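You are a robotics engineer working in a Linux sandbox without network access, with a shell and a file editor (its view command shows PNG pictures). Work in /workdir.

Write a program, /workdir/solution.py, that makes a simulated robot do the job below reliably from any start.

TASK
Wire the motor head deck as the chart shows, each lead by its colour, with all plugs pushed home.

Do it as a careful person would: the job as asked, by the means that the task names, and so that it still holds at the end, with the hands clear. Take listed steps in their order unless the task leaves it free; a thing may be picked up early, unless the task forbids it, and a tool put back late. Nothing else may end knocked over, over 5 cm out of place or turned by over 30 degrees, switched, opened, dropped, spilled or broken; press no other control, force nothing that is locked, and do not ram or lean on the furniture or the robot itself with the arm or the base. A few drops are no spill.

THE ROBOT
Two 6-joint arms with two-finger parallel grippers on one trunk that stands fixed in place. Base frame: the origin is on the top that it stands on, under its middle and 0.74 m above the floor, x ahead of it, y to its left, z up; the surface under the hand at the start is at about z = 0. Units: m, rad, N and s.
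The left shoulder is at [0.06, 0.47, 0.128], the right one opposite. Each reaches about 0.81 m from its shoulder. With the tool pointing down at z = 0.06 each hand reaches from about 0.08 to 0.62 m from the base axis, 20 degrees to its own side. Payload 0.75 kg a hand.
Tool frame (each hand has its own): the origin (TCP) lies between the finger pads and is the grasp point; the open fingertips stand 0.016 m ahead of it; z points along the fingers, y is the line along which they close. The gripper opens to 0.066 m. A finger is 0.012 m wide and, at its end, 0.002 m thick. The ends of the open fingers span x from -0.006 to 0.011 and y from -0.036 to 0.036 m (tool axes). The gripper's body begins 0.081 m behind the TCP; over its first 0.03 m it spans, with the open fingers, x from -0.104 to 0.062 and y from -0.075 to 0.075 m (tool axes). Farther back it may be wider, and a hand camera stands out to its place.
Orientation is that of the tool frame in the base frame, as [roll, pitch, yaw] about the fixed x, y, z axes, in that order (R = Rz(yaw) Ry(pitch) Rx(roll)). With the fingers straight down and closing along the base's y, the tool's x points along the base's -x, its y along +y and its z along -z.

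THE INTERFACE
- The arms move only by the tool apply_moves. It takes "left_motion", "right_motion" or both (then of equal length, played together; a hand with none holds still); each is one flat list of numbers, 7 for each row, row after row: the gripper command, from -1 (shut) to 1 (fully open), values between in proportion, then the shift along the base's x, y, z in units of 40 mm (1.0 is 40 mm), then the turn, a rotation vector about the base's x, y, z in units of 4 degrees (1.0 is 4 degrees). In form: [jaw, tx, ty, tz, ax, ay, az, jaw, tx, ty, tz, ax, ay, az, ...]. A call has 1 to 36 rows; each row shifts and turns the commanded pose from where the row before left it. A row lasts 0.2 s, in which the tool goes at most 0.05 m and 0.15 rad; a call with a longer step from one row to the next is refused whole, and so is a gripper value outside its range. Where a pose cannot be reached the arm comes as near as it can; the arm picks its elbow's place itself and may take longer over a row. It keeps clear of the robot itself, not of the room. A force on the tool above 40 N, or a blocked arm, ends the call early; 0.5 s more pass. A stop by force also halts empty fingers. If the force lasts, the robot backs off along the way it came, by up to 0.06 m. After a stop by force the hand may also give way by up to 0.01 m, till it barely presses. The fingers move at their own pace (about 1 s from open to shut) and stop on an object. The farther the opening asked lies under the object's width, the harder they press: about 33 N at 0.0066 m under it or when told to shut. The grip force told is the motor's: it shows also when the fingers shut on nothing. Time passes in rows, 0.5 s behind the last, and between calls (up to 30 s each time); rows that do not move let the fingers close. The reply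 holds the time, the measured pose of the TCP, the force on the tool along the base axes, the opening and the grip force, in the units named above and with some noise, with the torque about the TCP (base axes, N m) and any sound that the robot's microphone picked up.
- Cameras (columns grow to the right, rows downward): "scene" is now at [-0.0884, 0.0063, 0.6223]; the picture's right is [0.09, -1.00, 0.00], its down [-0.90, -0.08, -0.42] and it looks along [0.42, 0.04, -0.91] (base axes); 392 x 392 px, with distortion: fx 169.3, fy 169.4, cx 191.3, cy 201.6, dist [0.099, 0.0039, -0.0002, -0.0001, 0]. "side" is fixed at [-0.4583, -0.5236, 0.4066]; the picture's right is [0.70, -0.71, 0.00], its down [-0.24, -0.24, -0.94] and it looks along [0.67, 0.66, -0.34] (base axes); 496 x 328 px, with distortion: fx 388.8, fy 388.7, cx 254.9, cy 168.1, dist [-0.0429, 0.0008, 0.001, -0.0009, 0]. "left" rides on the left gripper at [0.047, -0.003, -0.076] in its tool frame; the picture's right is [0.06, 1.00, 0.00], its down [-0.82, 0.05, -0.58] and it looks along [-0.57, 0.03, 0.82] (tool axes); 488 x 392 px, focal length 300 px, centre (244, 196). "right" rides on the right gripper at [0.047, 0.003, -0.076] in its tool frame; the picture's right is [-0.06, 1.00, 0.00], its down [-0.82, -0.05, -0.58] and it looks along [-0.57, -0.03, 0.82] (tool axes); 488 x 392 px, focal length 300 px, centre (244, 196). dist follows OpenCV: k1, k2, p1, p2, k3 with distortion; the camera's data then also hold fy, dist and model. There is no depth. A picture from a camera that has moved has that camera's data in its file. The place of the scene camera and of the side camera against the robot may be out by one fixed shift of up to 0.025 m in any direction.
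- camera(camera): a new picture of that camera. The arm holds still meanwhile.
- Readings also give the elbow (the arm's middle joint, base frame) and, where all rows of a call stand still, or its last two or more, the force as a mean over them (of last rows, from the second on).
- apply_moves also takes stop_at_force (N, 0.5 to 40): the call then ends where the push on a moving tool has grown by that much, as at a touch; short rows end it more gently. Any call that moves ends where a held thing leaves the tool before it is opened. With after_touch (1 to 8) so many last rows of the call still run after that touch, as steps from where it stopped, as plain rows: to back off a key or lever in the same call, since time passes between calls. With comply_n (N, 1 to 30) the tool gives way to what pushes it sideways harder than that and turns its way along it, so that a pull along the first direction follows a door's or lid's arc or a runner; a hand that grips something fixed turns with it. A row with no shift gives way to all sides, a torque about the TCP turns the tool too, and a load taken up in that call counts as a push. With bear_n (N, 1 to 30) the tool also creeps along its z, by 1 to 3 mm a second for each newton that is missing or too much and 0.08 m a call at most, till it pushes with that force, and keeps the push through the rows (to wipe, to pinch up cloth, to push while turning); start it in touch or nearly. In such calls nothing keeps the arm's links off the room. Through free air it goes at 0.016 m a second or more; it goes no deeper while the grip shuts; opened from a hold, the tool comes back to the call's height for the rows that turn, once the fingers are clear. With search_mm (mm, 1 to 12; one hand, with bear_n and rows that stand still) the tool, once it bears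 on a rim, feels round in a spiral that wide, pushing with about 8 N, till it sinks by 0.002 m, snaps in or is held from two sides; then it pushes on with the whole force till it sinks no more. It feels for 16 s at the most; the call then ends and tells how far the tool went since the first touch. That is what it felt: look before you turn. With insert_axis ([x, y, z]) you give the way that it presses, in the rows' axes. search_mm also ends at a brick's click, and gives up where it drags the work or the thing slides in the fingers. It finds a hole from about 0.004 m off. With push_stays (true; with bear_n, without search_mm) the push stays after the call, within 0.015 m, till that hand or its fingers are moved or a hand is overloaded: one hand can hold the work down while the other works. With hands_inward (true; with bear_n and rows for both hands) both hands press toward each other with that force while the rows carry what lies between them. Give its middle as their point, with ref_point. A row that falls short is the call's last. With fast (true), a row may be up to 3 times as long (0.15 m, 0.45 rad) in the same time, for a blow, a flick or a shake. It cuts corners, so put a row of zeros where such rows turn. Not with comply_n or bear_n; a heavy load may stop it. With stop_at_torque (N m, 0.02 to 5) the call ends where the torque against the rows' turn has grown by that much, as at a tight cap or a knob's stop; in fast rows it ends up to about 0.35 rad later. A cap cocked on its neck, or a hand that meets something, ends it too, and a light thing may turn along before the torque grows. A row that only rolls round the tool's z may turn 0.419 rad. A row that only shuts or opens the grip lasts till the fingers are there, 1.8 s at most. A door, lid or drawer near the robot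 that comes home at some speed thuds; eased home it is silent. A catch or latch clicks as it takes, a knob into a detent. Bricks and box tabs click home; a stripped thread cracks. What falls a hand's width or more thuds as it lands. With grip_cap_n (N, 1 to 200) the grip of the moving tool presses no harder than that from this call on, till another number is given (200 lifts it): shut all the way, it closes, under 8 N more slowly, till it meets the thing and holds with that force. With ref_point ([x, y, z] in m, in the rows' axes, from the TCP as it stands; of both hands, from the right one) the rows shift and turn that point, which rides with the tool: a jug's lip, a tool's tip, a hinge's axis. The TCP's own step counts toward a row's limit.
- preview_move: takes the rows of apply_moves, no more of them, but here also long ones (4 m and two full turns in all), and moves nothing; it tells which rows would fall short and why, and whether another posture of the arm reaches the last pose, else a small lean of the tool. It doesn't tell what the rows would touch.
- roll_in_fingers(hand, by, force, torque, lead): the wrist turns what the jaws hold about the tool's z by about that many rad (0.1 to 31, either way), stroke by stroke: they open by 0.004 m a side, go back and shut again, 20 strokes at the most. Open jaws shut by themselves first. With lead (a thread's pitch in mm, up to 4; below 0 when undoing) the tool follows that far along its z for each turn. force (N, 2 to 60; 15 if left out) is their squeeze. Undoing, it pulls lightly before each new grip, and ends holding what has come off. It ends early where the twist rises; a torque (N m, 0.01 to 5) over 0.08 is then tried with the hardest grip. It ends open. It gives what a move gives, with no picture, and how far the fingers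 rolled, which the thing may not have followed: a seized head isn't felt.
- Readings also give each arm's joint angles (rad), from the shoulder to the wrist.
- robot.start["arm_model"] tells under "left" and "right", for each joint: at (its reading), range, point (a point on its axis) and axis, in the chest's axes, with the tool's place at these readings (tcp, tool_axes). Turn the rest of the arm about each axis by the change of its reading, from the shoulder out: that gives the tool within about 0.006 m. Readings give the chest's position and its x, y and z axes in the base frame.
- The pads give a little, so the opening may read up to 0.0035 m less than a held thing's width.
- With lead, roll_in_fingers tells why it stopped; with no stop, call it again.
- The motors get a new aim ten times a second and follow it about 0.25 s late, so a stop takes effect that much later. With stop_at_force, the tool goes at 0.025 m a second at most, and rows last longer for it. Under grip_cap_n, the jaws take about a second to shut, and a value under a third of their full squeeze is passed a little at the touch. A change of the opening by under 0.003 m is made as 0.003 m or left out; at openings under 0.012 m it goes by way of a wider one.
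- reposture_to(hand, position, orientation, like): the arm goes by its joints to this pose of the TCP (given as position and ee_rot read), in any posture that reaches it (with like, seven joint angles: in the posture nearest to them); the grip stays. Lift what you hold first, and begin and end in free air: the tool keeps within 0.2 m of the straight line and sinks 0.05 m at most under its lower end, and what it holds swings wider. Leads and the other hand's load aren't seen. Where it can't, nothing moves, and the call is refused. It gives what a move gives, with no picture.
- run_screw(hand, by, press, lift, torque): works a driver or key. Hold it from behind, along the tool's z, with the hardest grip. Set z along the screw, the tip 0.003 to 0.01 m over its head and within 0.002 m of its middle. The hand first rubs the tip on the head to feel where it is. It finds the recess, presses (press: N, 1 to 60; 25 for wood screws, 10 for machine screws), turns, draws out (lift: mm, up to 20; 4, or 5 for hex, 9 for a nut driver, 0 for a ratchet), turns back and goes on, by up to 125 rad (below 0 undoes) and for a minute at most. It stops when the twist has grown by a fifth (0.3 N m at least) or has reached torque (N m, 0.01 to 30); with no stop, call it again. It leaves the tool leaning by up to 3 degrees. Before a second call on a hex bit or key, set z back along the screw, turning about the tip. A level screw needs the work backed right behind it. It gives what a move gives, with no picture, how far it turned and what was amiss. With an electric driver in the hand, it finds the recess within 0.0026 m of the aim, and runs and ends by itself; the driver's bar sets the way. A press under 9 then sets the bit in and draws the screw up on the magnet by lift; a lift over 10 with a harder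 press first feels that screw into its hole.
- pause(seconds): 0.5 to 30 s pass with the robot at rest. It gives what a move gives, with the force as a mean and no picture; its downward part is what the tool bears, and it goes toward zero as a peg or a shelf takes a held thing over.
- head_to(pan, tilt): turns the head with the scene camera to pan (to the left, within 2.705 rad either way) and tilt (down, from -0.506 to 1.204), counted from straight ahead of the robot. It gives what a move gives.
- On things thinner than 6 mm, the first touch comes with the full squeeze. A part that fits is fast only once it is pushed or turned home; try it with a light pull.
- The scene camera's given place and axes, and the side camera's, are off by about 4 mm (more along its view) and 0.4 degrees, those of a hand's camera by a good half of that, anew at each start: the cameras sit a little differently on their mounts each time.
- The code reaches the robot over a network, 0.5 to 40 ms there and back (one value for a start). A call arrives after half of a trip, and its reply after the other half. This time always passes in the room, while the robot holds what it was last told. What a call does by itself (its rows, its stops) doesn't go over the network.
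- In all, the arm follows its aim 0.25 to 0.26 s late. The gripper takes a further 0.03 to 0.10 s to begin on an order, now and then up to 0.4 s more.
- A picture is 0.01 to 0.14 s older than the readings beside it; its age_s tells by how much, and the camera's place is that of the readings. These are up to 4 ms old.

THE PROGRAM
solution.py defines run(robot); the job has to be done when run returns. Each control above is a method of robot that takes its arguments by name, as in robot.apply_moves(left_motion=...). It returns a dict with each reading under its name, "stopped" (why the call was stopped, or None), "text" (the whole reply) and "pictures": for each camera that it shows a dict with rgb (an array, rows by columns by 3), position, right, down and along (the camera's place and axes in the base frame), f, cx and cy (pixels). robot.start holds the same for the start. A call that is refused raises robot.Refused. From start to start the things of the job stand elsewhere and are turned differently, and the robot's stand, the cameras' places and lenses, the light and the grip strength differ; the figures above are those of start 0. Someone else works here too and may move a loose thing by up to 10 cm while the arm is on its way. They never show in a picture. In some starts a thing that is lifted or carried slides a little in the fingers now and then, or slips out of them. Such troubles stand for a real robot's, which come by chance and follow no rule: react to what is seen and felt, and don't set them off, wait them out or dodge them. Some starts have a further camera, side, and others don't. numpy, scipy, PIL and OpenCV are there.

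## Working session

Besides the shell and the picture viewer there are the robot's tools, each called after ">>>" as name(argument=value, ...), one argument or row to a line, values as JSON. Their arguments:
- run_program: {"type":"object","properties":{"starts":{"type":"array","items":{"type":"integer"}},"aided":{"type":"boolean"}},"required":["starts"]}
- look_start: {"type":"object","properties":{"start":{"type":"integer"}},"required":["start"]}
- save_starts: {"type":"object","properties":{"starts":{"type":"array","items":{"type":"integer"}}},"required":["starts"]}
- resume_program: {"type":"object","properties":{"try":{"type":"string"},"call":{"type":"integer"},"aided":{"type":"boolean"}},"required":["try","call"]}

Start 0 reads:
t: 0.0
left_position: [0.3455, 0.0719, 0.2343]
left_ee_rot: [3.124, -0.014, 3.133]
left_ft_force: [0.3, 0.2, 0.0]
left_torque: [0.01, -0.02, 0.01]
left_gripper_width: 0.0659
left_grip_force: 0.0
left_joint angles: [0.948, 0.538, 0.0, 0.77, 0.002, 1.857, 0.939]
left_elbow: [0.1802, 0.3039, 0.3549]
right_position: [0.3175, -0.1543, 0.2357]
right_ee_rot: [-3.128, -0.012, 3.138]
right_ft_force: [-0.5, -0.1, -0.2]
right_torque: [-0.01, -0.01, -0.01]
right_gripper_width: 0.0659
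right_grip_force: 0.1
right_joint angles: [0.887, 0.18, 0.0, 1.314, 0.002, 1.667, 0.888]
right_elbow: [0.1309, -0.3828, 0.4121]
chest position: [0.0001, -0.0003, 0.1279]
chest axes: [[1.0, -0.0004, 0.0], [0.0004, 1.0, 0.0], [0.0, 0.0, 1.0]]
head pan, tilt: [0.087, 1.134]
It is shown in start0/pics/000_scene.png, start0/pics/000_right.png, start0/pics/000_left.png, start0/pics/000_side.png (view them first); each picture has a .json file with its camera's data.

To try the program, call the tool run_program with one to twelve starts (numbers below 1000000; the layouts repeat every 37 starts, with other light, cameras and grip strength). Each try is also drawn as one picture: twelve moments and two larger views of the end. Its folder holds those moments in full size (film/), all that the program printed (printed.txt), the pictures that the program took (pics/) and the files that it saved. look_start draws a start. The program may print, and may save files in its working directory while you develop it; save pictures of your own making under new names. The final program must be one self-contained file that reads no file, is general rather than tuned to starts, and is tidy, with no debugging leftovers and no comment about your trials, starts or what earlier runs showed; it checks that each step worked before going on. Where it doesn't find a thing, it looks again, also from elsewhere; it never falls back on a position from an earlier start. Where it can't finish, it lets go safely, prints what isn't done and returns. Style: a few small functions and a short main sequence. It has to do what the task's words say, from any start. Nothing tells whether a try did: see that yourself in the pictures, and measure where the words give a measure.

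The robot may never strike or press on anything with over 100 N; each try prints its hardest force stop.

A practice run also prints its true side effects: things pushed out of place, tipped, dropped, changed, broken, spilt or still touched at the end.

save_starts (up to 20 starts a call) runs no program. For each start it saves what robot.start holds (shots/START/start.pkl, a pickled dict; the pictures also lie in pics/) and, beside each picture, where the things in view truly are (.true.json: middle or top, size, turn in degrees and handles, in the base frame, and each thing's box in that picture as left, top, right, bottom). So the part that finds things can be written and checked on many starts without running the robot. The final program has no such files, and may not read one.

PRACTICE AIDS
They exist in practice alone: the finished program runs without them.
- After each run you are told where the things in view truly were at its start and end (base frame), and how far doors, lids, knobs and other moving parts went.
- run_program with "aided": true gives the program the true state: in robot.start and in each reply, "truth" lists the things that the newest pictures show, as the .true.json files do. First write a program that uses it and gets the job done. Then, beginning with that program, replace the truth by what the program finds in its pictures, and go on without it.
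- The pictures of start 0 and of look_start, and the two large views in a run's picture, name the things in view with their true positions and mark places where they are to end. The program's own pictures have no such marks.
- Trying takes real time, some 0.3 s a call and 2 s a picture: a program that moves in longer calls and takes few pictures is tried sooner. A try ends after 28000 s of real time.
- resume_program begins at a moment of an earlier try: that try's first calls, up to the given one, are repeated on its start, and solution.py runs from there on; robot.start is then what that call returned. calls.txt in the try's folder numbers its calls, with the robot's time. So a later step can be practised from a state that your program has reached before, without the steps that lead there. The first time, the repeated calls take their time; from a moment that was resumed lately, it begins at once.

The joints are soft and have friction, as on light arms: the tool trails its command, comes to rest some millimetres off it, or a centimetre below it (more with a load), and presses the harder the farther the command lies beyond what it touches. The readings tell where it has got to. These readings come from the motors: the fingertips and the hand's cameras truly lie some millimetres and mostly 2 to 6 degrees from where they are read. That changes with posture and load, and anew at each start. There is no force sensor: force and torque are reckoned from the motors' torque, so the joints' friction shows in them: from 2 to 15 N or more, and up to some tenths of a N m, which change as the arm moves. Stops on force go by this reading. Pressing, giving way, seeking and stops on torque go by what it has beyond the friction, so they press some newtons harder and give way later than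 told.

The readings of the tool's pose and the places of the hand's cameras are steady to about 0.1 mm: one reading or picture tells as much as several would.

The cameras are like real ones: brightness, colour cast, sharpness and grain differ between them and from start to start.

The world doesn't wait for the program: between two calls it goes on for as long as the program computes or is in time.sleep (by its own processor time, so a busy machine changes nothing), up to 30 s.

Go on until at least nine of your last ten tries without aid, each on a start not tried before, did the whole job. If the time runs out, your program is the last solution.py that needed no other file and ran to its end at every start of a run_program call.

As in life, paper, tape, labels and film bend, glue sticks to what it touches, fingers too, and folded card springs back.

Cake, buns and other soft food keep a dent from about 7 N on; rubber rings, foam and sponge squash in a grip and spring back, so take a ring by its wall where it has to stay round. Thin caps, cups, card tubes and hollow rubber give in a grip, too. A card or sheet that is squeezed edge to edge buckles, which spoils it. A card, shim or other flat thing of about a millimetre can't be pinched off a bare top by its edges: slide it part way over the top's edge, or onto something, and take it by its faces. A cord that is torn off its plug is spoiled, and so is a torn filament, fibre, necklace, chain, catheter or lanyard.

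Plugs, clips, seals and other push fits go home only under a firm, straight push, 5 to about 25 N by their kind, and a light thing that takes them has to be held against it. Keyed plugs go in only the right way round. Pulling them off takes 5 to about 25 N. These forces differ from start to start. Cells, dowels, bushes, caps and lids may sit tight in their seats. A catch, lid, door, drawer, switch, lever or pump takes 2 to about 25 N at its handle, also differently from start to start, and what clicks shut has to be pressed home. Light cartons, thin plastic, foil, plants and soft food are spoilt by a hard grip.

```bash
cd /workdir; ls -laR . | head -50; nproc; free -g; python3 -c "import cv2, numpy, scipy; print(cv2.__version__, numpy.__version__, scipy.__version__)"; pip list 2>/dev/null
```

```text
.:
total 16
drwxr-xr-x  4 agent agent 4096 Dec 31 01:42 .
drwxr-xr-x 22 root  root  4096 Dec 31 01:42 ..
drwxr-xr-x  2 agent agent 4096 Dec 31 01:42 pics
drwxr-xr-x  3 agent agent 4096 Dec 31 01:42 start0

./pics:
total 8
drwxr-xr-x 2 agent agent 4096 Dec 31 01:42 .
drwxr-xr-x 4 agent agent 4096 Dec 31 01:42 ..

./start0:
total 12
drwxr-xr-x 3 agent agent 4096 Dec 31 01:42 .
drwxr-xr-x 4 agent agent 4096 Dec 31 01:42 ..
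drwxr-xr-x 2 agent agent 4096 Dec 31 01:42 pics

./start0/pics:
total 1036
drwxr-xr-x 2 agent agent   4096 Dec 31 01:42 .
drwxr-xr-x 3 agent agent   4096 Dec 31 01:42 ..
-rw-r--r-- 1 agent agent    191 Jan  1  1970 000_left.json
-rw-r--r-- 1 agent agent 271684 Jan  1  1970 000_left.png
-rw-r--r-- 1 agent agent    200 Jan  1  1970 000_right.json
-rw-r--r-- 1 agent agent 292143 Jan  1  1970 000_right.png
-rw-r--r-- 1 agent agent    276 Jan  1  1970 000_scene.json
-rw-r--r-- 1 agent agent 198872 Jan  1  1970 000_scene.png
-rw-r--r-- 1 agent agent    276 Jan  1  1970 000_side.json
-rw-r--r-- 1 agent agent 265700 Jan  1  1970 000_side.png
2
               total        used        free      shared  buff/cache   available
Mem:               3           0           3           0           0           3
Swap:              0           0           0
4.12.0 2.3.5 1.16.1
```

View /workdir/start0/pics/000_scene.png

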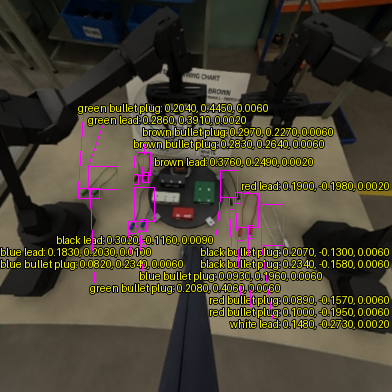

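View /workdir/start0/pics/000_right.png

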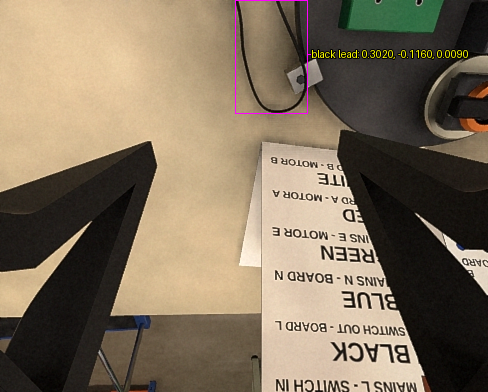

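View /workdir/start0/pics/000_left.png

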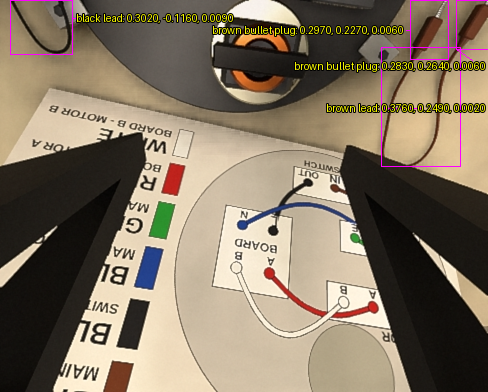

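View /workdir/start0/pics/000_side.png

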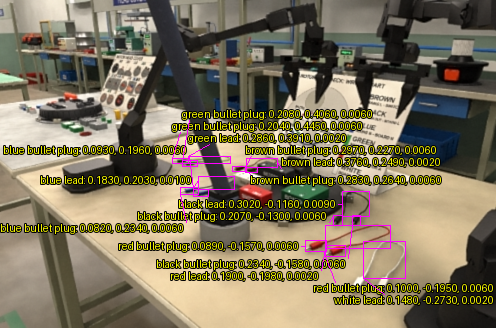

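>>> save_starts(
  starts=[0,1,2,3,4,5,6,7,8,9,10,11],
)

```text
shots/0: start.pkl, pics/000_scene.true.json, pics/000_right.true.json, pics/000_left.true.json, pics/000_side.true.json
shots/1: start.pkl, pics/000_scene.true.json, pics/000_right.true.json, pics/000_left.true.json, pics/000_side.true.json
shots/2: start.pkl, pics/000_scene.true.json, pics/000_right.true.json, pics/000_left.true.json, pics/000_side.true.json
shots/3: start.pkl, pics/000_scene.true.json, pics/000_right.true.json, pics/000_left.true.json, pics/000_side.true.json
shots/4: start.pkl, pics/000_scene.true.json, pics/000_right.true.json, pics/000_left.true.json, pics/000_side.true.json
shots/5: start.pkl, pics/000_scene.true.json, pics/000_right.true.json, pics/000_left.true.json, pics/000_side.true.json
shots/6: start.pkl, pics/000_scene.true.json, pics/000_right.true.json, pics/000_left.true.json, pics/000_side.true.json
shots/7: start.pkl, pics/000_scene.true.json, pics/000_right.true.json, pics/000_left.true.json, pics/000_side.true.json
shots/8: start.pkl, pics/000_scene.true.json, pics/000_right.true.json, pics/000_left.true.json, pics/000_side.true.json
shots/9: start.pkl, pics/000_scene.true.json, pics/000_right.true.json, pics/000_left.true.json, pics/000_side.true.json
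shots/10: start.pkl, pics/000_scene.true.json, pics/000_right.true.json, pics/000_left.true.json, pics/000_side.true.json
shots/11: start.pkl, pics/000_scene.true.json, pics/000_right.true.json, pics/000_left.true.json, pics/000_side.true.json
```

```bash
cd /workdir; cat start0/pics/*.json; ls -R shots | head -40; python3 -V; which gcc g++ cc; python3 -c "import pkgutil; print([m.name for m in pkgutil.iter_modules() if 'site' in str(m.module_finder) or 'dist' in str(m.module_finder)])"
```

```text
{"position": [0.3, 0.0684, 0.31], "right": [-0.0504, 0.9986, 0.0156], "down": [0.824, 0.0327, 0.5658], "along": [0.5644, 0.0413, -0.8245], "f": 300.4, "cx": 244.0, "cy": 196.0, "age_s": 0.04}{"position": [0.2722, -0.1502, 0.3119], "right": [0.0623, 0.9979, -0.017], "down": [0.8228, -0.0417, 0.5668], "along": [0.5649, -0.0493, -0.8237], "f": 300.4, "cx": 244.0, "cy": 196.0, "age_s": 0.049}{"position": [-0.0884, 0.0063, 0.6223], "right": [0.0865, -0.9963, 0.0], "down": [-0.9026, -0.0784, -0.4233], "along": [0.4217, 0.0366, -0.906], "f": 169.3, "cx": 191.3, "cy": 201.6, "fy": 169.4, "dist": [0.099, 0.0039, -0.0002, -0.0001, 0], "model": "radial", "age_s": 0.031}{"position": [-0.4583, -0.5236, 0.4066], "right": [0.7019, -0.7123, 0.0], "down": [-0.2424, -0.2389, -0.9403], "along": [0.6698, 0.66, -0.3403], "f": 388.8, "cx": 254.9, "cy": 168.1, "fy": 388.7, "dist": [-0.0429, 0.0008, 0.001, -0.0009, 0], "model": "radial", "age_s": 0.076}shots:
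0
1
10
11
2
3
4
5
6
7
8
9

shots/0:
pics
start.pkl

shots/0/pics:
000_left.json
000_left.png
000_left.true.json
000_right.json
000_right.png
000_right.true.json
000_scene.json
000_scene.png
000_scene.true.json
000_side.json
000_side.png
000_side.true.json

shots/1:
pics
start.pkl

shots/1/pics:
000_left.json
000_left.png
000_left.true.json
Python 3.13.15
['OpenGL', 'PIL', 'absl', 'etils', 'fsspec', 'glfw', 'importlib_resources', 'mujoco', 'numpy', 'scipy', 'typing_extensions', 'zipp']which: no gcc in (/usr/local/sbin:/usr/local/bin:/usr/sbin:/usr/bin:/sbin:/bin)
which: no g++ in (/usr/local/sbin:/usr/local/bin:/usr/sbin:/usr/bin:/sbin:/bin)
which: no cc in (/usr/local/sbin:/usr/local/bin:/usr/sbin:/usr/bin:/sbin:/bin)
```

```bash
cd /workdir; for f in shots/0/pics/*.true.json; do echo $f; cat $f; echo; done; python3 -c "
import pickle
d=pickle.load(open('shots/0/start.pkl','rb'))
for k,v in d.items():
    if k=='pictures':
        for c,p in v.items(): print(c,{a:(b.shape if a=='rgb' else b) for a,b in p.items()})
    else: print(k,':',v)
"
```

```text
shots/0/pics/000_left.true.json
{"time_s": 0.0, "things": [{"name": "brown lead", "centre": [0.376, 0.249, 0.002], "corners": [[0.318, 0.223, 0.006], [0.424, 0.237, 0.002], [0.421, 0.275, 0.002], [0.305, 0.26, 0.006]], "top_z": 0.006, "box": [381, 47, 460, 166]}, {"name": "brown bullet plug", "centre": [0.283, 0.264, 0.006], "size": [0.011, 0.011, 0.048], "yaw": -101.0, "tilt": 90, "foot_top_z": [0.0, 0.011], "box": [456, 0, 488, 49]}, {"name": "brown bullet plug", "centre": [0.297, 0.227, 0.006], "size": [0.011, 0.011, 0.048], "yaw": -101.0, "tilt": 90, "foot_top_z": [0.0, 0.011], "box": [410, 0, 448, 59]}, {"name": "black lead", "centre": [0.302, -0.116, 0.009], "corners": [[0.255, -0.153, 0.006], [0.355, -0.116, 0.004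], [0.341, -0.086, 0.017], [0.228, -0.124, 0.006]], "top_z": 0.022, "box": [10, 0, 72, 54]}, {"name": "black bullet plug", "centre": [0.207, -0.13, 0.006], "size": [0.011, 0.011, 0.048], "yaw": -76.0, "tilt": 90, "foot_top_z": [0.0, 0.011]}, {"name": "black bullet plug", "centre": [0.234, -0.158, 0.006], "size": [0.011, 0.011, 0.048], "yaw": -76.0, "tilt": 90, "foot_top_z": [0.0, 0.011]}, {"name": "blue lead", "centre": [0.183, 0.203, 0.01], "corners": [[0.114, 0.19, 0.006], [0.24, 0.183, 0.021], [0.239, 0.218, 0.009], [0.103, 0.228, 0.006]], "top_z": 0.022}, {"name": "blue bullet plug", "centre": [0.082, 0.234, 0.006], "size": [0.011, 0.011, 0.048], "yaw": -105.0, "tilt": 90, "foot_top_z": [0.0, 0.011]}, {"name": "blue bullet plug", "centre": [0.093, 0.196, 0.006], "size": [0.011, 0.011, 0.048], "yaw": -105.0, "tilt": 90, "foot_top_z": [0.0, 0.011]}, {"name": "green lead", "centre": [0.286, 0.391, 0.002], "corners": [[0.322, 0.351, 0.002], [0.338, 0.382, 0.002], [0.224, 0.436, 0.006], [0.228, 0.397, 0.006]], "top_z": 0.006}, {"name": "green bullet plug", "centre": [0.204, 0.445, 0.006], "size": [0.011, 0.011, 0.048], "yaw": -114.0, "tilt": 90, "foot_top_z": [0.0, 0.011]}, {"name": "green bullet plug", "centre": [0.208, 0.406, 0.006], "size": [0.011, 0.011, 0.048], "yaw": -114.0, "tilt": 90, "foot_top_z": [0.0, 0.011]}, {"name": "red lead", "centre": [0.19, -0.198, 0.002], "corners": [[0.247, -0.23, 0.002], [0.255, -0.203, 0.002], [0.11, -0.162, 0.006], [0.121, -0.2, 0.006]], "top_z": 0.006}, {"name": "red bullet plug", "centre": [0.089, -0.157, 0.006], "size": [0.011, 0.011, 0.048], "yaw": -103.0, "tilt": 90, "foot_top_z": [0.0, 0.011]}, {"name": "red bullet plug", "centre": [0.1, -0.195, 0.006], "size": [0.011, 0.011, 0.048], "yaw": -103.0, "tilt": 90, "foot_top_z": [0.0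, 0.011]}, {"name": "white lead", "centre": [0.148, -0.273, 0.002], "corners": [[0.087, -0.305, 0.006], [0.21, -0.277, 0.002], [0.205, -0.245, 0.002], [0.061, -0.275, 0.006]], "top_z": 0.006}]}
shots/0/pics/000_right.true.json
{"time_s": 0.0, "things": [{"name": "brown lead", "centre": [0.376, 0.249, 0.002], "corners": [[0.318, 0.223, 0.006], [0.424, 0.237, 0.002], [0.421, 0.275, 0.002], [0.305, 0.26, 0.006]], "top_z": 0.006}, {"name": "brown bullet plug", "centre": [0.283, 0.264, 0.006], "size": [0.011, 0.011, 0.048], "yaw": -101.0, "tilt": 90, "foot_top_z": [0.0, 0.011]}, {"name": "brown bullet plug", "centre": [0.297, 0.227, 0.006], "size": [0.011, 0.011, 0.048], "yaw": -101.0, "tilt": 90, "foot_top_z": [0.0, 0.011]}, {"name": "black lead", "centre": [0.302, -0.116, 0.009], "corners": [[0.255, -0.153, 0.006], [0.355, -0.116, 0.004], [0.341, -0.086, 0.017], [0.228, -0.124, 0.006]], "top_z": 0.022, "box": [235, 0, 307, 113]}, {"name": "black bullet plug", "centre": [0.207, -0.13, 0.006], "size": [0.011, 0.011, 0.048], "yaw": -76.0, "tilt": 90, "foot_top_z": [0.0, 0.011]}, {"name": "black bullet plug", "centre": [0.234, -0.158, 0.006], "size": [0.011, 0.011, 0.048], "yaw": -76.0, "tilt": 90, "foot_top_z": [0.0, 0.011]}, {"name": "blue lead", "centre": [0.183, 0.203, 0.01], "corners": [[0.114, 0.19, 0.006], [0.24, 0.183, 0.021], [0.239, 0.218, 0.009], [0.103, 0.228, 0.006]], "top_z": 0.022}, {"name": "blue bullet plug", "centre": [0.082, 0.234, 0.006], "size": [0.011, 0.011, 0.048], "yaw": -105.0, "tilt": 90, "foot_top_z": [0.0, 0.011]}, {"name": "blue bullet plug", "centre": [0.093, 0.196, 0.006], "size": [0.011, 0.011, 0.048], "yaw": -105.0, "tilt": 90, "foot_top_z": [0.0, 0.011]}, {"name": "green lead", "centre": [0.286, 0.391, 0.002], "corners": [[0.322, 0.351, 0.002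], [0.338, 0.382, 0.002], [0.224, 0.436, 0.006], [0.228, 0.397, 0.006]], "top_z": 0.006}, {"name": "green bullet plug", "centre": [0.204, 0.445, 0.006], "size": [0.011, 0.011, 0.048], "yaw": -114.0, "tilt": 90, "foot_top_z": [0.0, 0.011]}, {"name": "green bullet plug", "centre": [0.208, 0.406, 0.006], "size": [0.011, 0.011, 0.048], "yaw": -114.0, "tilt": 90, "foot_top_z": [0.0, 0.011]}, {"name": "red lead", "centre": [0.19, -0.198, 0.002], "corners": [[0.247, -0.23, 0.002], [0.255, -0.203, 0.002], [0.11, -0.162, 0.006], [0.121, -0.2, 0.006]], "top_z": 0.006}, {"name": "red bullet plug", "centre": [0.089, -0.157, 0.006], "size": [0.011, 0.011, 0.048], "yaw": -103.0, "tilt": 90, "foot_top_z": [0.0, 0.011]}, {"name": "red bullet plug", "centre": [0.1, -0.195, 0.006], "size": [0.011, 0.011, 0.048], "yaw": -103.0, "tilt": 90, "foot_top_z": [0.0, 0.011]}, {"name": "white lead", "centre": [0.148, -0.273, 0.002], "corners": [[0.087, -0.305, 0.006], [0.21, -0.277, 0.002], [0.205, -0.245, 0.002], [0.061, -0.275, 0.006]], "top_z": 0.006}]}
shots/0/pics/000_scene.true.json
{"time_s": 0.0, "things": [{"name": "brown lead", "centre": [0.376, 0.249, 0.002], "corners": [[0.318, 0.223, 0.006], [0.424, 0.237, 0.002], [0.421, 0.275, 0.002], [0.305, 0.26, 0.006]], "top_z": 0.006, "box": [137, 152, 150, 175]}, {"name": "brown bullet plug", "centre": [0.283, 0.264, 0.006], "size": [0.011, 0.011, 0.048], "yaw": -101.0, "tilt": 90, "foot_top_z": [0.0, 0.011], "box": [133, 174, 138, 184]}, {"name": "brown bullet plug", "centre": [0.297, 0.227, 0.006], "size": [0.011, 0.011, 0.048], "yaw": -101.0, "tilt": 90, "foot_top_z": [0.0, 0.011], "box": [142, 172, 148, 182]}, {"name": "black lead", "centre": [0.302, -0.116, 0.009], "corners": [[0.255, -0.153, 0.006], [0.355, -0.116, 0.004], [0.341, -0.086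, 0.017], [0.228, -0.124, 0.006]], "top_z": 0.022, "box": [220, 170, 237, 197]}, {"name": "black bullet plug", "centre": [0.207, -0.13, 0.006], "size": [0.011, 0.011, 0.048], "yaw": -76.0, "tilt": 90, "foot_top_z": [0.0, 0.011], "box": [229, 197, 233, 209]}, {"name": "black bullet plug", "centre": [0.234, -0.158, 0.006], "size": [0.011, 0.011, 0.048], "yaw": -76.0, "tilt": 90, "foot_top_z": [0.0, 0.011], "box": [235, 192, 241, 203]}, {"name": "blue lead", "centre": [0.183, 0.203, 0.01], "corners": [[0.114, 0.19, 0.006], [0.24, 0.183, 0.021], [0.239, 0.218, 0.009], [0.103, 0.228, 0.006]], "top_z": 0.022, "box": [134, 187, 154, 221]}, {"name": "blue bullet plug", "centre": [0.082, 0.234, 0.006], "size": [0.011, 0.011, 0.048], "yaw": -105.0, "tilt": 90, "foot_top_z": [0.0, 0.011], "box": [128, 221, 135, 233]}, {"name": "blue bullet plug", "centre": [0.093, 0.196, 0.006], "size": [0.011, 0.011, 0.048], "yaw": -105.0, "tilt": 90, "foot_top_z": [0.0, 0.011], "box": [139, 219, 146, 231]}, {"name": "green lead", "centre": [0.286, 0.391, 0.002], "corners": [[0.322, 0.351, 0.002], [0.338, 0.382, 0.002], [0.224, 0.436, 0.006], [0.228, 0.397, 0.006]], "top_z": 0.006, "box": [88, 166, 117, 189]}, {"name": "green bullet plug", "centre": [0.204, 0.445, 0.006], "size": [0.011, 0.011, 0.048], "yaw": -114.0, "tilt": 90, "foot_top_z": [0.0, 0.011], "box": [78, 188, 89, 198]}, {"name": "green bullet plug", "centre": [0.208, 0.406, 0.006], "size": [0.011, 0.011, 0.048], "yaw": -114.0, "tilt": 90, "foot_top_z": [0.0, 0.011], "box": [90, 188, 99, 198]}, {"name": "red lead", "centre": [0.19, -0.198, 0.002], "corners": [[0.247, -0.23, 0.002], [0.255, -0.203, 0.002], [0.11, -0.162, 0.006], [0.121, -0.2, 0.006]], "top_z": 0.006, "box": [241, 193, 258, 227]}, {"name": "red bullet plug", "centre": [0.089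, -0.157, 0.006], "size": [0.011, 0.011, 0.048], "yaw": -103.0, "tilt": 90, "foot_top_z": [0.0, 0.011], "box": [237, 227, 243, 240]}, {"name": "red bullet plug", "centre": [0.1, -0.195, 0.006], "size": [0.011, 0.011, 0.048], "yaw": -103.0, "tilt": 90, "foot_top_z": [0.0, 0.011], "box": [248, 225, 253, 238]}, {"name": "white lead", "centre": [0.148, -0.273, 0.002], "corners": [[0.087, -0.305, 0.006], [0.21, -0.277, 0.002], [0.205, -0.245, 0.002], [0.061, -0.275, 0.006]], "top_z": 0.006, "box": [261, 204, 283, 245]}]}
shots/0/pics/000_side.true.json
{"time_s": 0.0, "things": [{"name": "brown lead", "centre": [0.376, 0.249, 0.002], "corners": [[0.318, 0.223, 0.006], [0.424, 0.237, 0.002], [0.421, 0.275, 0.002], [0.305, 0.26, 0.006]], "top_z": 0.006, "box": [246, 158, 277, 167]}, {"name": "brown bullet plug", "centre": [0.283, 0.264, 0.006], "size": [0.011, 0.011, 0.048], "yaw": -101.0, "tilt": 90, "foot_top_z": [0.0, 0.011], "box": [232, 166, 246, 171]}, {"name": "brown bullet plug", "centre": [0.297, 0.227, 0.006], "size": [0.011, 0.011, 0.048], "yaw": -101.0, "tilt": 90, "foot_top_z": [0.0, 0.011], "box": [245, 167, 257, 172]}, {"name": "black lead", "centre": [0.302, -0.116, 0.009], "corners": [[0.255, -0.153, 0.006], [0.355, -0.116, 0.004], [0.341, -0.086, 0.017], [0.228, -0.124, 0.006]], "top_z": 0.022, "box": [342, 191, 369, 216]}, {"name": "black bullet plug", "centre": [0.207, -0.13, 0.006], "size": [0.011, 0.011, 0.048], "yaw": -76.0, "tilt": 90, "foot_top_z": [0.0, 0.011], "box": [333, 215, 342, 225]}, {"name": "black bullet plug", "centre": [0.234, -0.158, 0.006], "size": [0.011, 0.011, 0.048], "yaw": -76.0, "tilt": 90, "foot_top_z": [0.0, 0.011], "box": [352, 215, 360, 225]}, {"name": "blue lead", "centre": [0.183, 0.203, 0.01], "corners": [[0.114, 0.19, 0.006],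 [0.24, 0.183, 0.021], [0.239, 0.218, 0.009], [0.103, 0.228, 0.006]], "top_z": 0.022, "box": [198, 176, 234, 189]}, {"name": "blue bullet plug", "centre": [0.082, 0.234, 0.006], "size": [0.011, 0.011, 0.048], "yaw": -105.0, "tilt": 90, "foot_top_z": [0.0, 0.011], "box": [180, 187, 198, 194]}, {"name": "blue bullet plug", "centre": [0.093, 0.196, 0.006], "size": [0.011, 0.011, 0.048], "yaw": -105.0, "tilt": 90, "foot_top_z": [0.0, 0.011], "box": [193, 189, 208, 196]}, {"name": "green lead", "centre": [0.286, 0.391, 0.002], "corners": [[0.322, 0.351, 0.002], [0.338, 0.382, 0.002], [0.224, 0.436, 0.006], [0.228, 0.397, 0.006]], "top_z": 0.006, "box": [188, 156, 230, 163]}, {"name": "green bullet plug", "centre": [0.204, 0.445, 0.006], "size": [0.011, 0.011, 0.048], "yaw": -114.0, "tilt": 90, "foot_top_z": [0.0, 0.011], "box": [172, 158, 188, 163]}, {"name": "green bullet plug", "centre": [0.208, 0.406, 0.006], "size": [0.011, 0.011, 0.048], "yaw": -114.0, "tilt": 90, "foot_top_z": [0.0, 0.011], "box": [182, 160, 197, 166]}, {"name": "red lead", "centre": [0.19, -0.198, 0.002], "corners": [[0.247, -0.23, 0.002], [0.255, -0.203, 0.002], [0.11, -0.162, 0.006], [0.121, -0.2, 0.006]], "top_z": 0.006, "box": [325, 225, 390, 248]}, {"name": "red bullet plug", "centre": [0.089, -0.157, 0.006], "size": [0.011, 0.011, 0.048], "yaw": -103.0, "tilt": 90, "foot_top_z": [0.0, 0.011], "box": [305, 240, 326, 251]}, {"name": "red bullet plug", "centre": [0.1, -0.195, 0.006], "size": [0.011, 0.011, 0.048], "yaw": -103.0, "tilt": 90, "foot_top_z": [0.0, 0.011], "box": [325, 245, 345, 256]}, {"name": "white lead", "centre": [0.148, -0.273, 0.002], "corners": [[0.087, -0.305, 0.006], [0.21, -0.277, 0.002], [0.205, -0.245, 0.002], [0.061, -0.275, 0.006]], "top_z": 0.006, "box": [363, 241, 405, 278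]}]}
stopped : None
text : t: 0.0
left_position: [0.3455, 0.0719, 0.2343]
left_ee_rot: [3.124, -0.014, 3.133]
left_ft_force: [0.3, 0.2, 0.0]
left_torque: [0.01, -0.02, 0.01]
left_gripper_width: 0.0659
left_grip_force: 0.0
left_joint angles: [0.948, 0.538, 0.0, 0.77, 0.002, 1.857, 0.939]
left_elbow: [0.1802, 0.3039, 0.3549]
right_position: [0.3175, -0.1543, 0.2357]
right_ee_rot: [-3.128, -0.012, 3.138]
right_ft_force: [-0.5, -0.1, -0.2]
right_torque: [-0.01, -0.01, -0.01]
right_gripper_width: 0.0659
right_grip_force: 0.1
right_joint angles: [0.887, 0.18, 0.0, 1.314, 0.002, 1.667, 0.888]
right_elbow: [0.1309, -0.3828, 0.4121]
chest position: [0.0001, -0.0003, 0.1279]
chest axes: [[1.0, -0.0004, 0.0], [0.0004, 1.0, 0.0], [0.0, 0.0, 1.0]]
head pan, tilt: [0.087, 1.134]
t : 0.0
left_position : [0.3455, 0.0719, 0.2343]
left_ee_rot : [3.124, -0.014, 3.133]
left_ft_force : [0.3, 0.2, 0.0]
left_torque : [0.01, -0.02, 0.01]
left_gripper_width : 0.0659
left_grip_force : 0.0
left_joint angles : [0.948, 0.538, 0.0, 0.77, 0.002, 1.857, 0.939]
left_elbow : [0.1802, 0.3039, 0.3549]
right_position : [0.3175, -0.1543, 0.2357]
right_ee_rot : [-3.128, -0.012, 3.138]
right_ft_force : [-0.5, -0.1, -0.2]
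right_torque : [-0.01, -0.01, -0.01]
right_gripper_width : 0.0659
right_grip_force : 0.1
right_joint angles : [0.887, 0.18, 0.0, 1.314, 0.002, 1.667, 0.888]
right_elbow : [0.1309, -0.3828, 0.4121]
chest position : [0.0001, -0.0003, 0.1279]
chest axes : [[1.0, -0.0004, 0.0], [0.0004, 1.0, 0.0], [0.0, 0.0, 1.0]]
head pan, tilt : [0.087, 1.134]
scene {'position': array([-0.0884,  0.0063,  0.6223]), 'right': array([ 0.0865, -0.9963,  0.    ]), 'down': array([-0.9026, -0.0784, -0.4233]), 'along': array([ 0.4217,  0.0366, -0.906 ]), 'f': 169.3, 'cx': 191.3, 'cy': 201.6, 'fy': 169.4, 'dist': array([ 0.099 ,  0.0039, -0.0002, -0.0001,  0.    ]), 'model': 'radial', 'age_s': 0.031, 'rgb': (392, 392, 3)}
right {'position': array([ 0.2722, -0.1502,  0.3119]), 'right': array([ 0.0623,  0.9979, -0.017 ]), 'down': array([ 0.8228, -0.0417,  0.5668]), 'along': array([ 0.5649, -0.0493, -0.8237]), 'f': 300.4, 'cx': 244.0, 'cy': 196.0, 'age_s': 0.049, 'rgb': (392, 488, 3)}
left {'position': array([0.3   , 0.0684, 0.31  ]), 'right': array([-0.0504,  0.9986,  0.0156]), 'down': array([0.824 , 0.0327, 0.5658]), 'along': array([ 0.5644,  0.0413, -0.8245]), 'f': 300.4, 'cx': 244.0, 'cy': 196.0, 'age_s': 0.04, 'rgb': (392, 488, 3)}
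side {'position': array([-0.4583, -0.5236,  0.4066]), 'right': array([ 0.7019, -0.7123,  0.    ]), 'down': array([-0.2424, -0.2389, -0.9403]), 'along': array([ 0.6698,  0.66  , -0.3403]), 'f': 388.8, 'cx': 254.9, 'cy': 168.1, 'fy': 388.7, 'dist': array([-0.0429,  0.0008,  0.001 , -0.0009,  0.    ]), 'model': 'radial', 'age_s': 0.076, 'rgb': (328, 496, 3)}
arm_model : {'left': {'at': [0.94754, 0.53686, 0.0, 0.76899, 0.00175, 1.85755, 0.93811], 'range': [[-3.05433, 3.05433], [-1.81514, 1.22173], [0.0, 0.0], [0.03491, 3.10669], [-3.05433, 3.05433], [-1.8326, 2.19911], [-3.05433, 3.05433]], 'point': [[0.06, 0.47, -0.048], [0.06, 0.47, 0.0], [0.06, 0.47, 0.0], [0.1794, 0.3039, 0.2274], [0.2921, 0.1471, 0.2798], [0.3484, 0.0688, 0.306], [0.3469, 0.0705, 0.2012]], 'axis': [[0.0, 0.0, -1.0], [0.812, 0.5837, 0.0], [0.0, 0.0, 0.0], [0.812, 0.5837, 0.0], [-0.5633, 0.7836, -0.2619], [0.8122, 0.5833, -0.0016], [0.014, -0.0167, 0.9998]], 'slides': [False, False, False, False, False, False, False], 'tcp': [0.3457, 0.0721, 0.1063], 'tool_axes': [[-0.9999, 0.009, 0.0134], [0.0092, 0.9998, 0.0166], [-0.0132, 0.0167, -0.9998]]}, 'right': {'at': [0.8861, 0.18029, 0.0, 1.31371, 0.00087, 1.66696, 0.88767], 'range': [[-3.05433, 3.05433], [-1.81514, 1.22173], [0.0, 0.0], [0.03491, 3.10669], [-3.05433, 3.05433], [-1.8326, 2.19911], [-3.05433, 3.05433]], 'point': [[0.06, -0.47, -0.048], [0.06, -0.47, 0.0], [0.06, -0.47, 0.0], [0.1311, -0.383, 0.2845], [0.2572, -0.2285, 0.2998], [0.3202, -0.1513, 0.3075], [0.3189, -0.1528, 0.2028]], 'axis': [[0.0, 0.0, 1.0], [-0.7746, 0.6324, 0.0], [0.0, 0.0, 0.0], [-0.7746, 0.6324, 0.0], [0.6306, 0.7723, 0.0767], [-0.7747, 0.6324, 0.0009], [-0.013, -0.0145, -0.9998]], 'slides': [False, False, False, False, False, False, False], 'tcp': [0.3177, -0.1541, 0.1078], 'tool_axes':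 [[-0.9999, 0.0024, 0.0121], [0.0022, 0.9999, -0.0145], [-0.0122, -0.0145, -0.9998]]}}
```

```bash
cd /workdir; mkdir -p tmp; cat > mont.py <<'E'
import sys,cv2,numpy as np
def mont(files,out,cols=3,scale=1.0,crop=None,label=True):
    ims=[]
    for f in files:
        im=cv2.imread(f) if isinstance(f,str) else f
        if crop: im=im[crop[1]:crop[3],crop[0]:crop[2]]
        im=cv2.resize(im,None,fx=scale,fy=scale,interpolation=cv2.INTER_CUBIC if scale>1 else cv2.INTER_AREA)
        if label and isinstance(f,str): cv2.putText(im,f[-28:],(3,12),0,0.4,(0,255,255),1)
        ims.append(im)
    h=max(i.shape[0] for i in ims);w=max(i.shape[1] for i in ims)
    rows=(len(ims)+cols-1)//cols
    M=np.zeros((rows*h,cols*w,3),np.uint8)
    for k,i in enumerate(ims): M[k//cols*h:k//cols*h+i.shape[0],k%cols*w:k%cols*w+i.shape[1]]=i
    cv2.imwrite(out,M)
if __name__=='__main__':
    mont(sys.argv[4:],sys.argv[1],int(sys.argv[2]),float(sys.argv[3]))
E
python3 -c "
from mont import mont
mont(['shots/%d/pics/000_scene.png'%i for i in range(6)],'tmp/a.png',2,3,(50,60,340,290))
"
```

```text
(no output)
```

View /workdir/tmp/a.png

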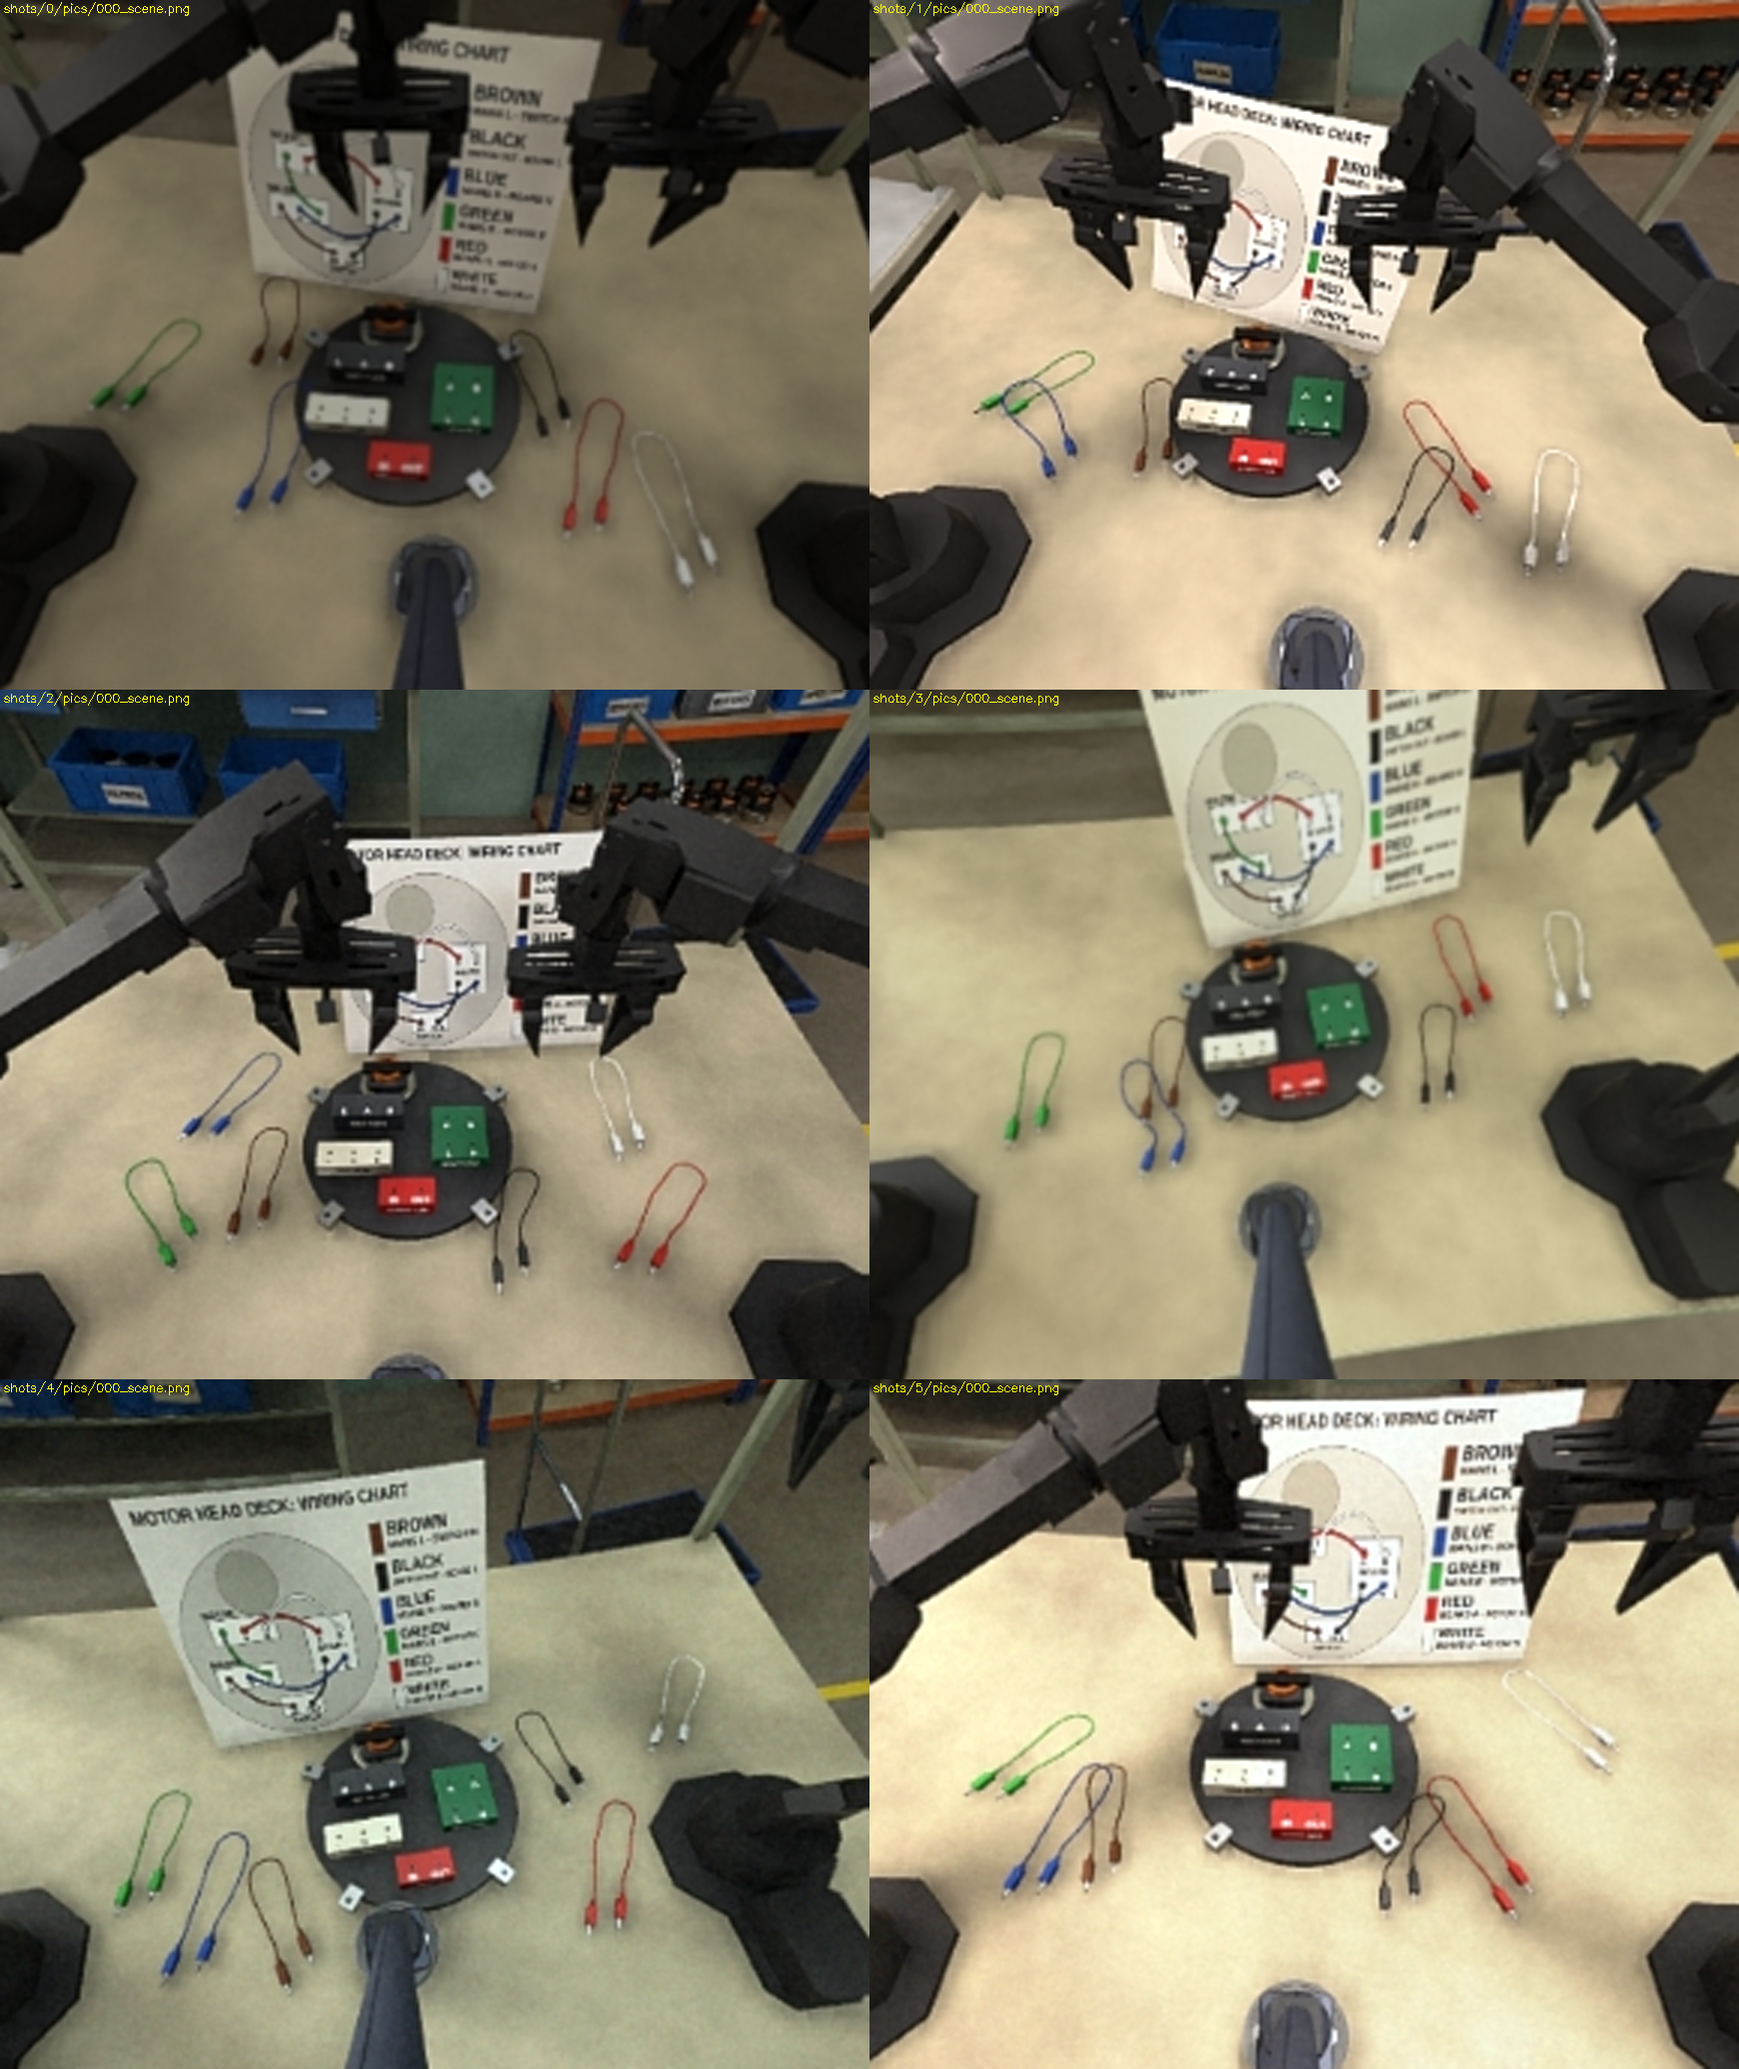

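>>> save_starts(
  starts=[12,13,14,15,16,17,18,19,20,21,22,23],
)

```text
shots/12: start.pkl, pics/000_scene.true.json, pics/000_right.true.json, pics/000_left.true.json, pics/000_side.true.json
shots/13: start.pkl, pics/000_scene.true.json, pics/000_right.true.json, pics/000_left.true.json, pics/000_side.true.json
shots/14: start.pkl, pics/000_scene.true.json, pics/000_right.true.json, pics/000_left.true.json, pics/000_side.true.json
shots/15: start.pkl, pics/000_scene.true.json, pics/000_right.true.json, pics/000_left.true.json, pics/000_side.true.json
shots/16: start.pkl, pics/000_scene.true.json, pics/000_right.true.json, pics/000_left.true.json, pics/000_side.true.json
shots/17: start.pkl, pics/000_scene.true.json, pics/000_right.true.json, pics/000_left.true.json, pics/000_side.true.json
shots/18: start.pkl, pics/000_scene.true.json, pics/000_right.true.json, pics/000_left.true.json, pics/000_side.true.json
shots/19: start.pkl, pics/000_scene.true.json, pics/000_right.true.json, pics/000_left.true.json, pics/000_side.true.json
shots/20: start.pkl, pics/000_scene.true.json, pics/000_right.true.json, pics/000_left.true.json, pics/000_side.true.json
shots/21: start.pkl, pics/000_scene.true.json, pics/000_right.true.json, pics/000_left.true.json, pics/000_side.true.json
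shots/22: start.pkl, pics/000_scene.true.json, pics/000_right.true.json, pics/000_left.true.json, pics/000_side.true.json
shots/23: start.pkl, pics/000_scene.true.json, pics/000_right.true.json, pics/000_left.true.json, pics/000_side.true.json
```

```bash
cd /workdir; python3 -c "
from mont import mont
mont(['shots/%d/pics/000_scene.png'%i for i in range(6,24)],'tmp/a.png',3,2,(40,70,350,290))
"
```

```text
(no output)
```

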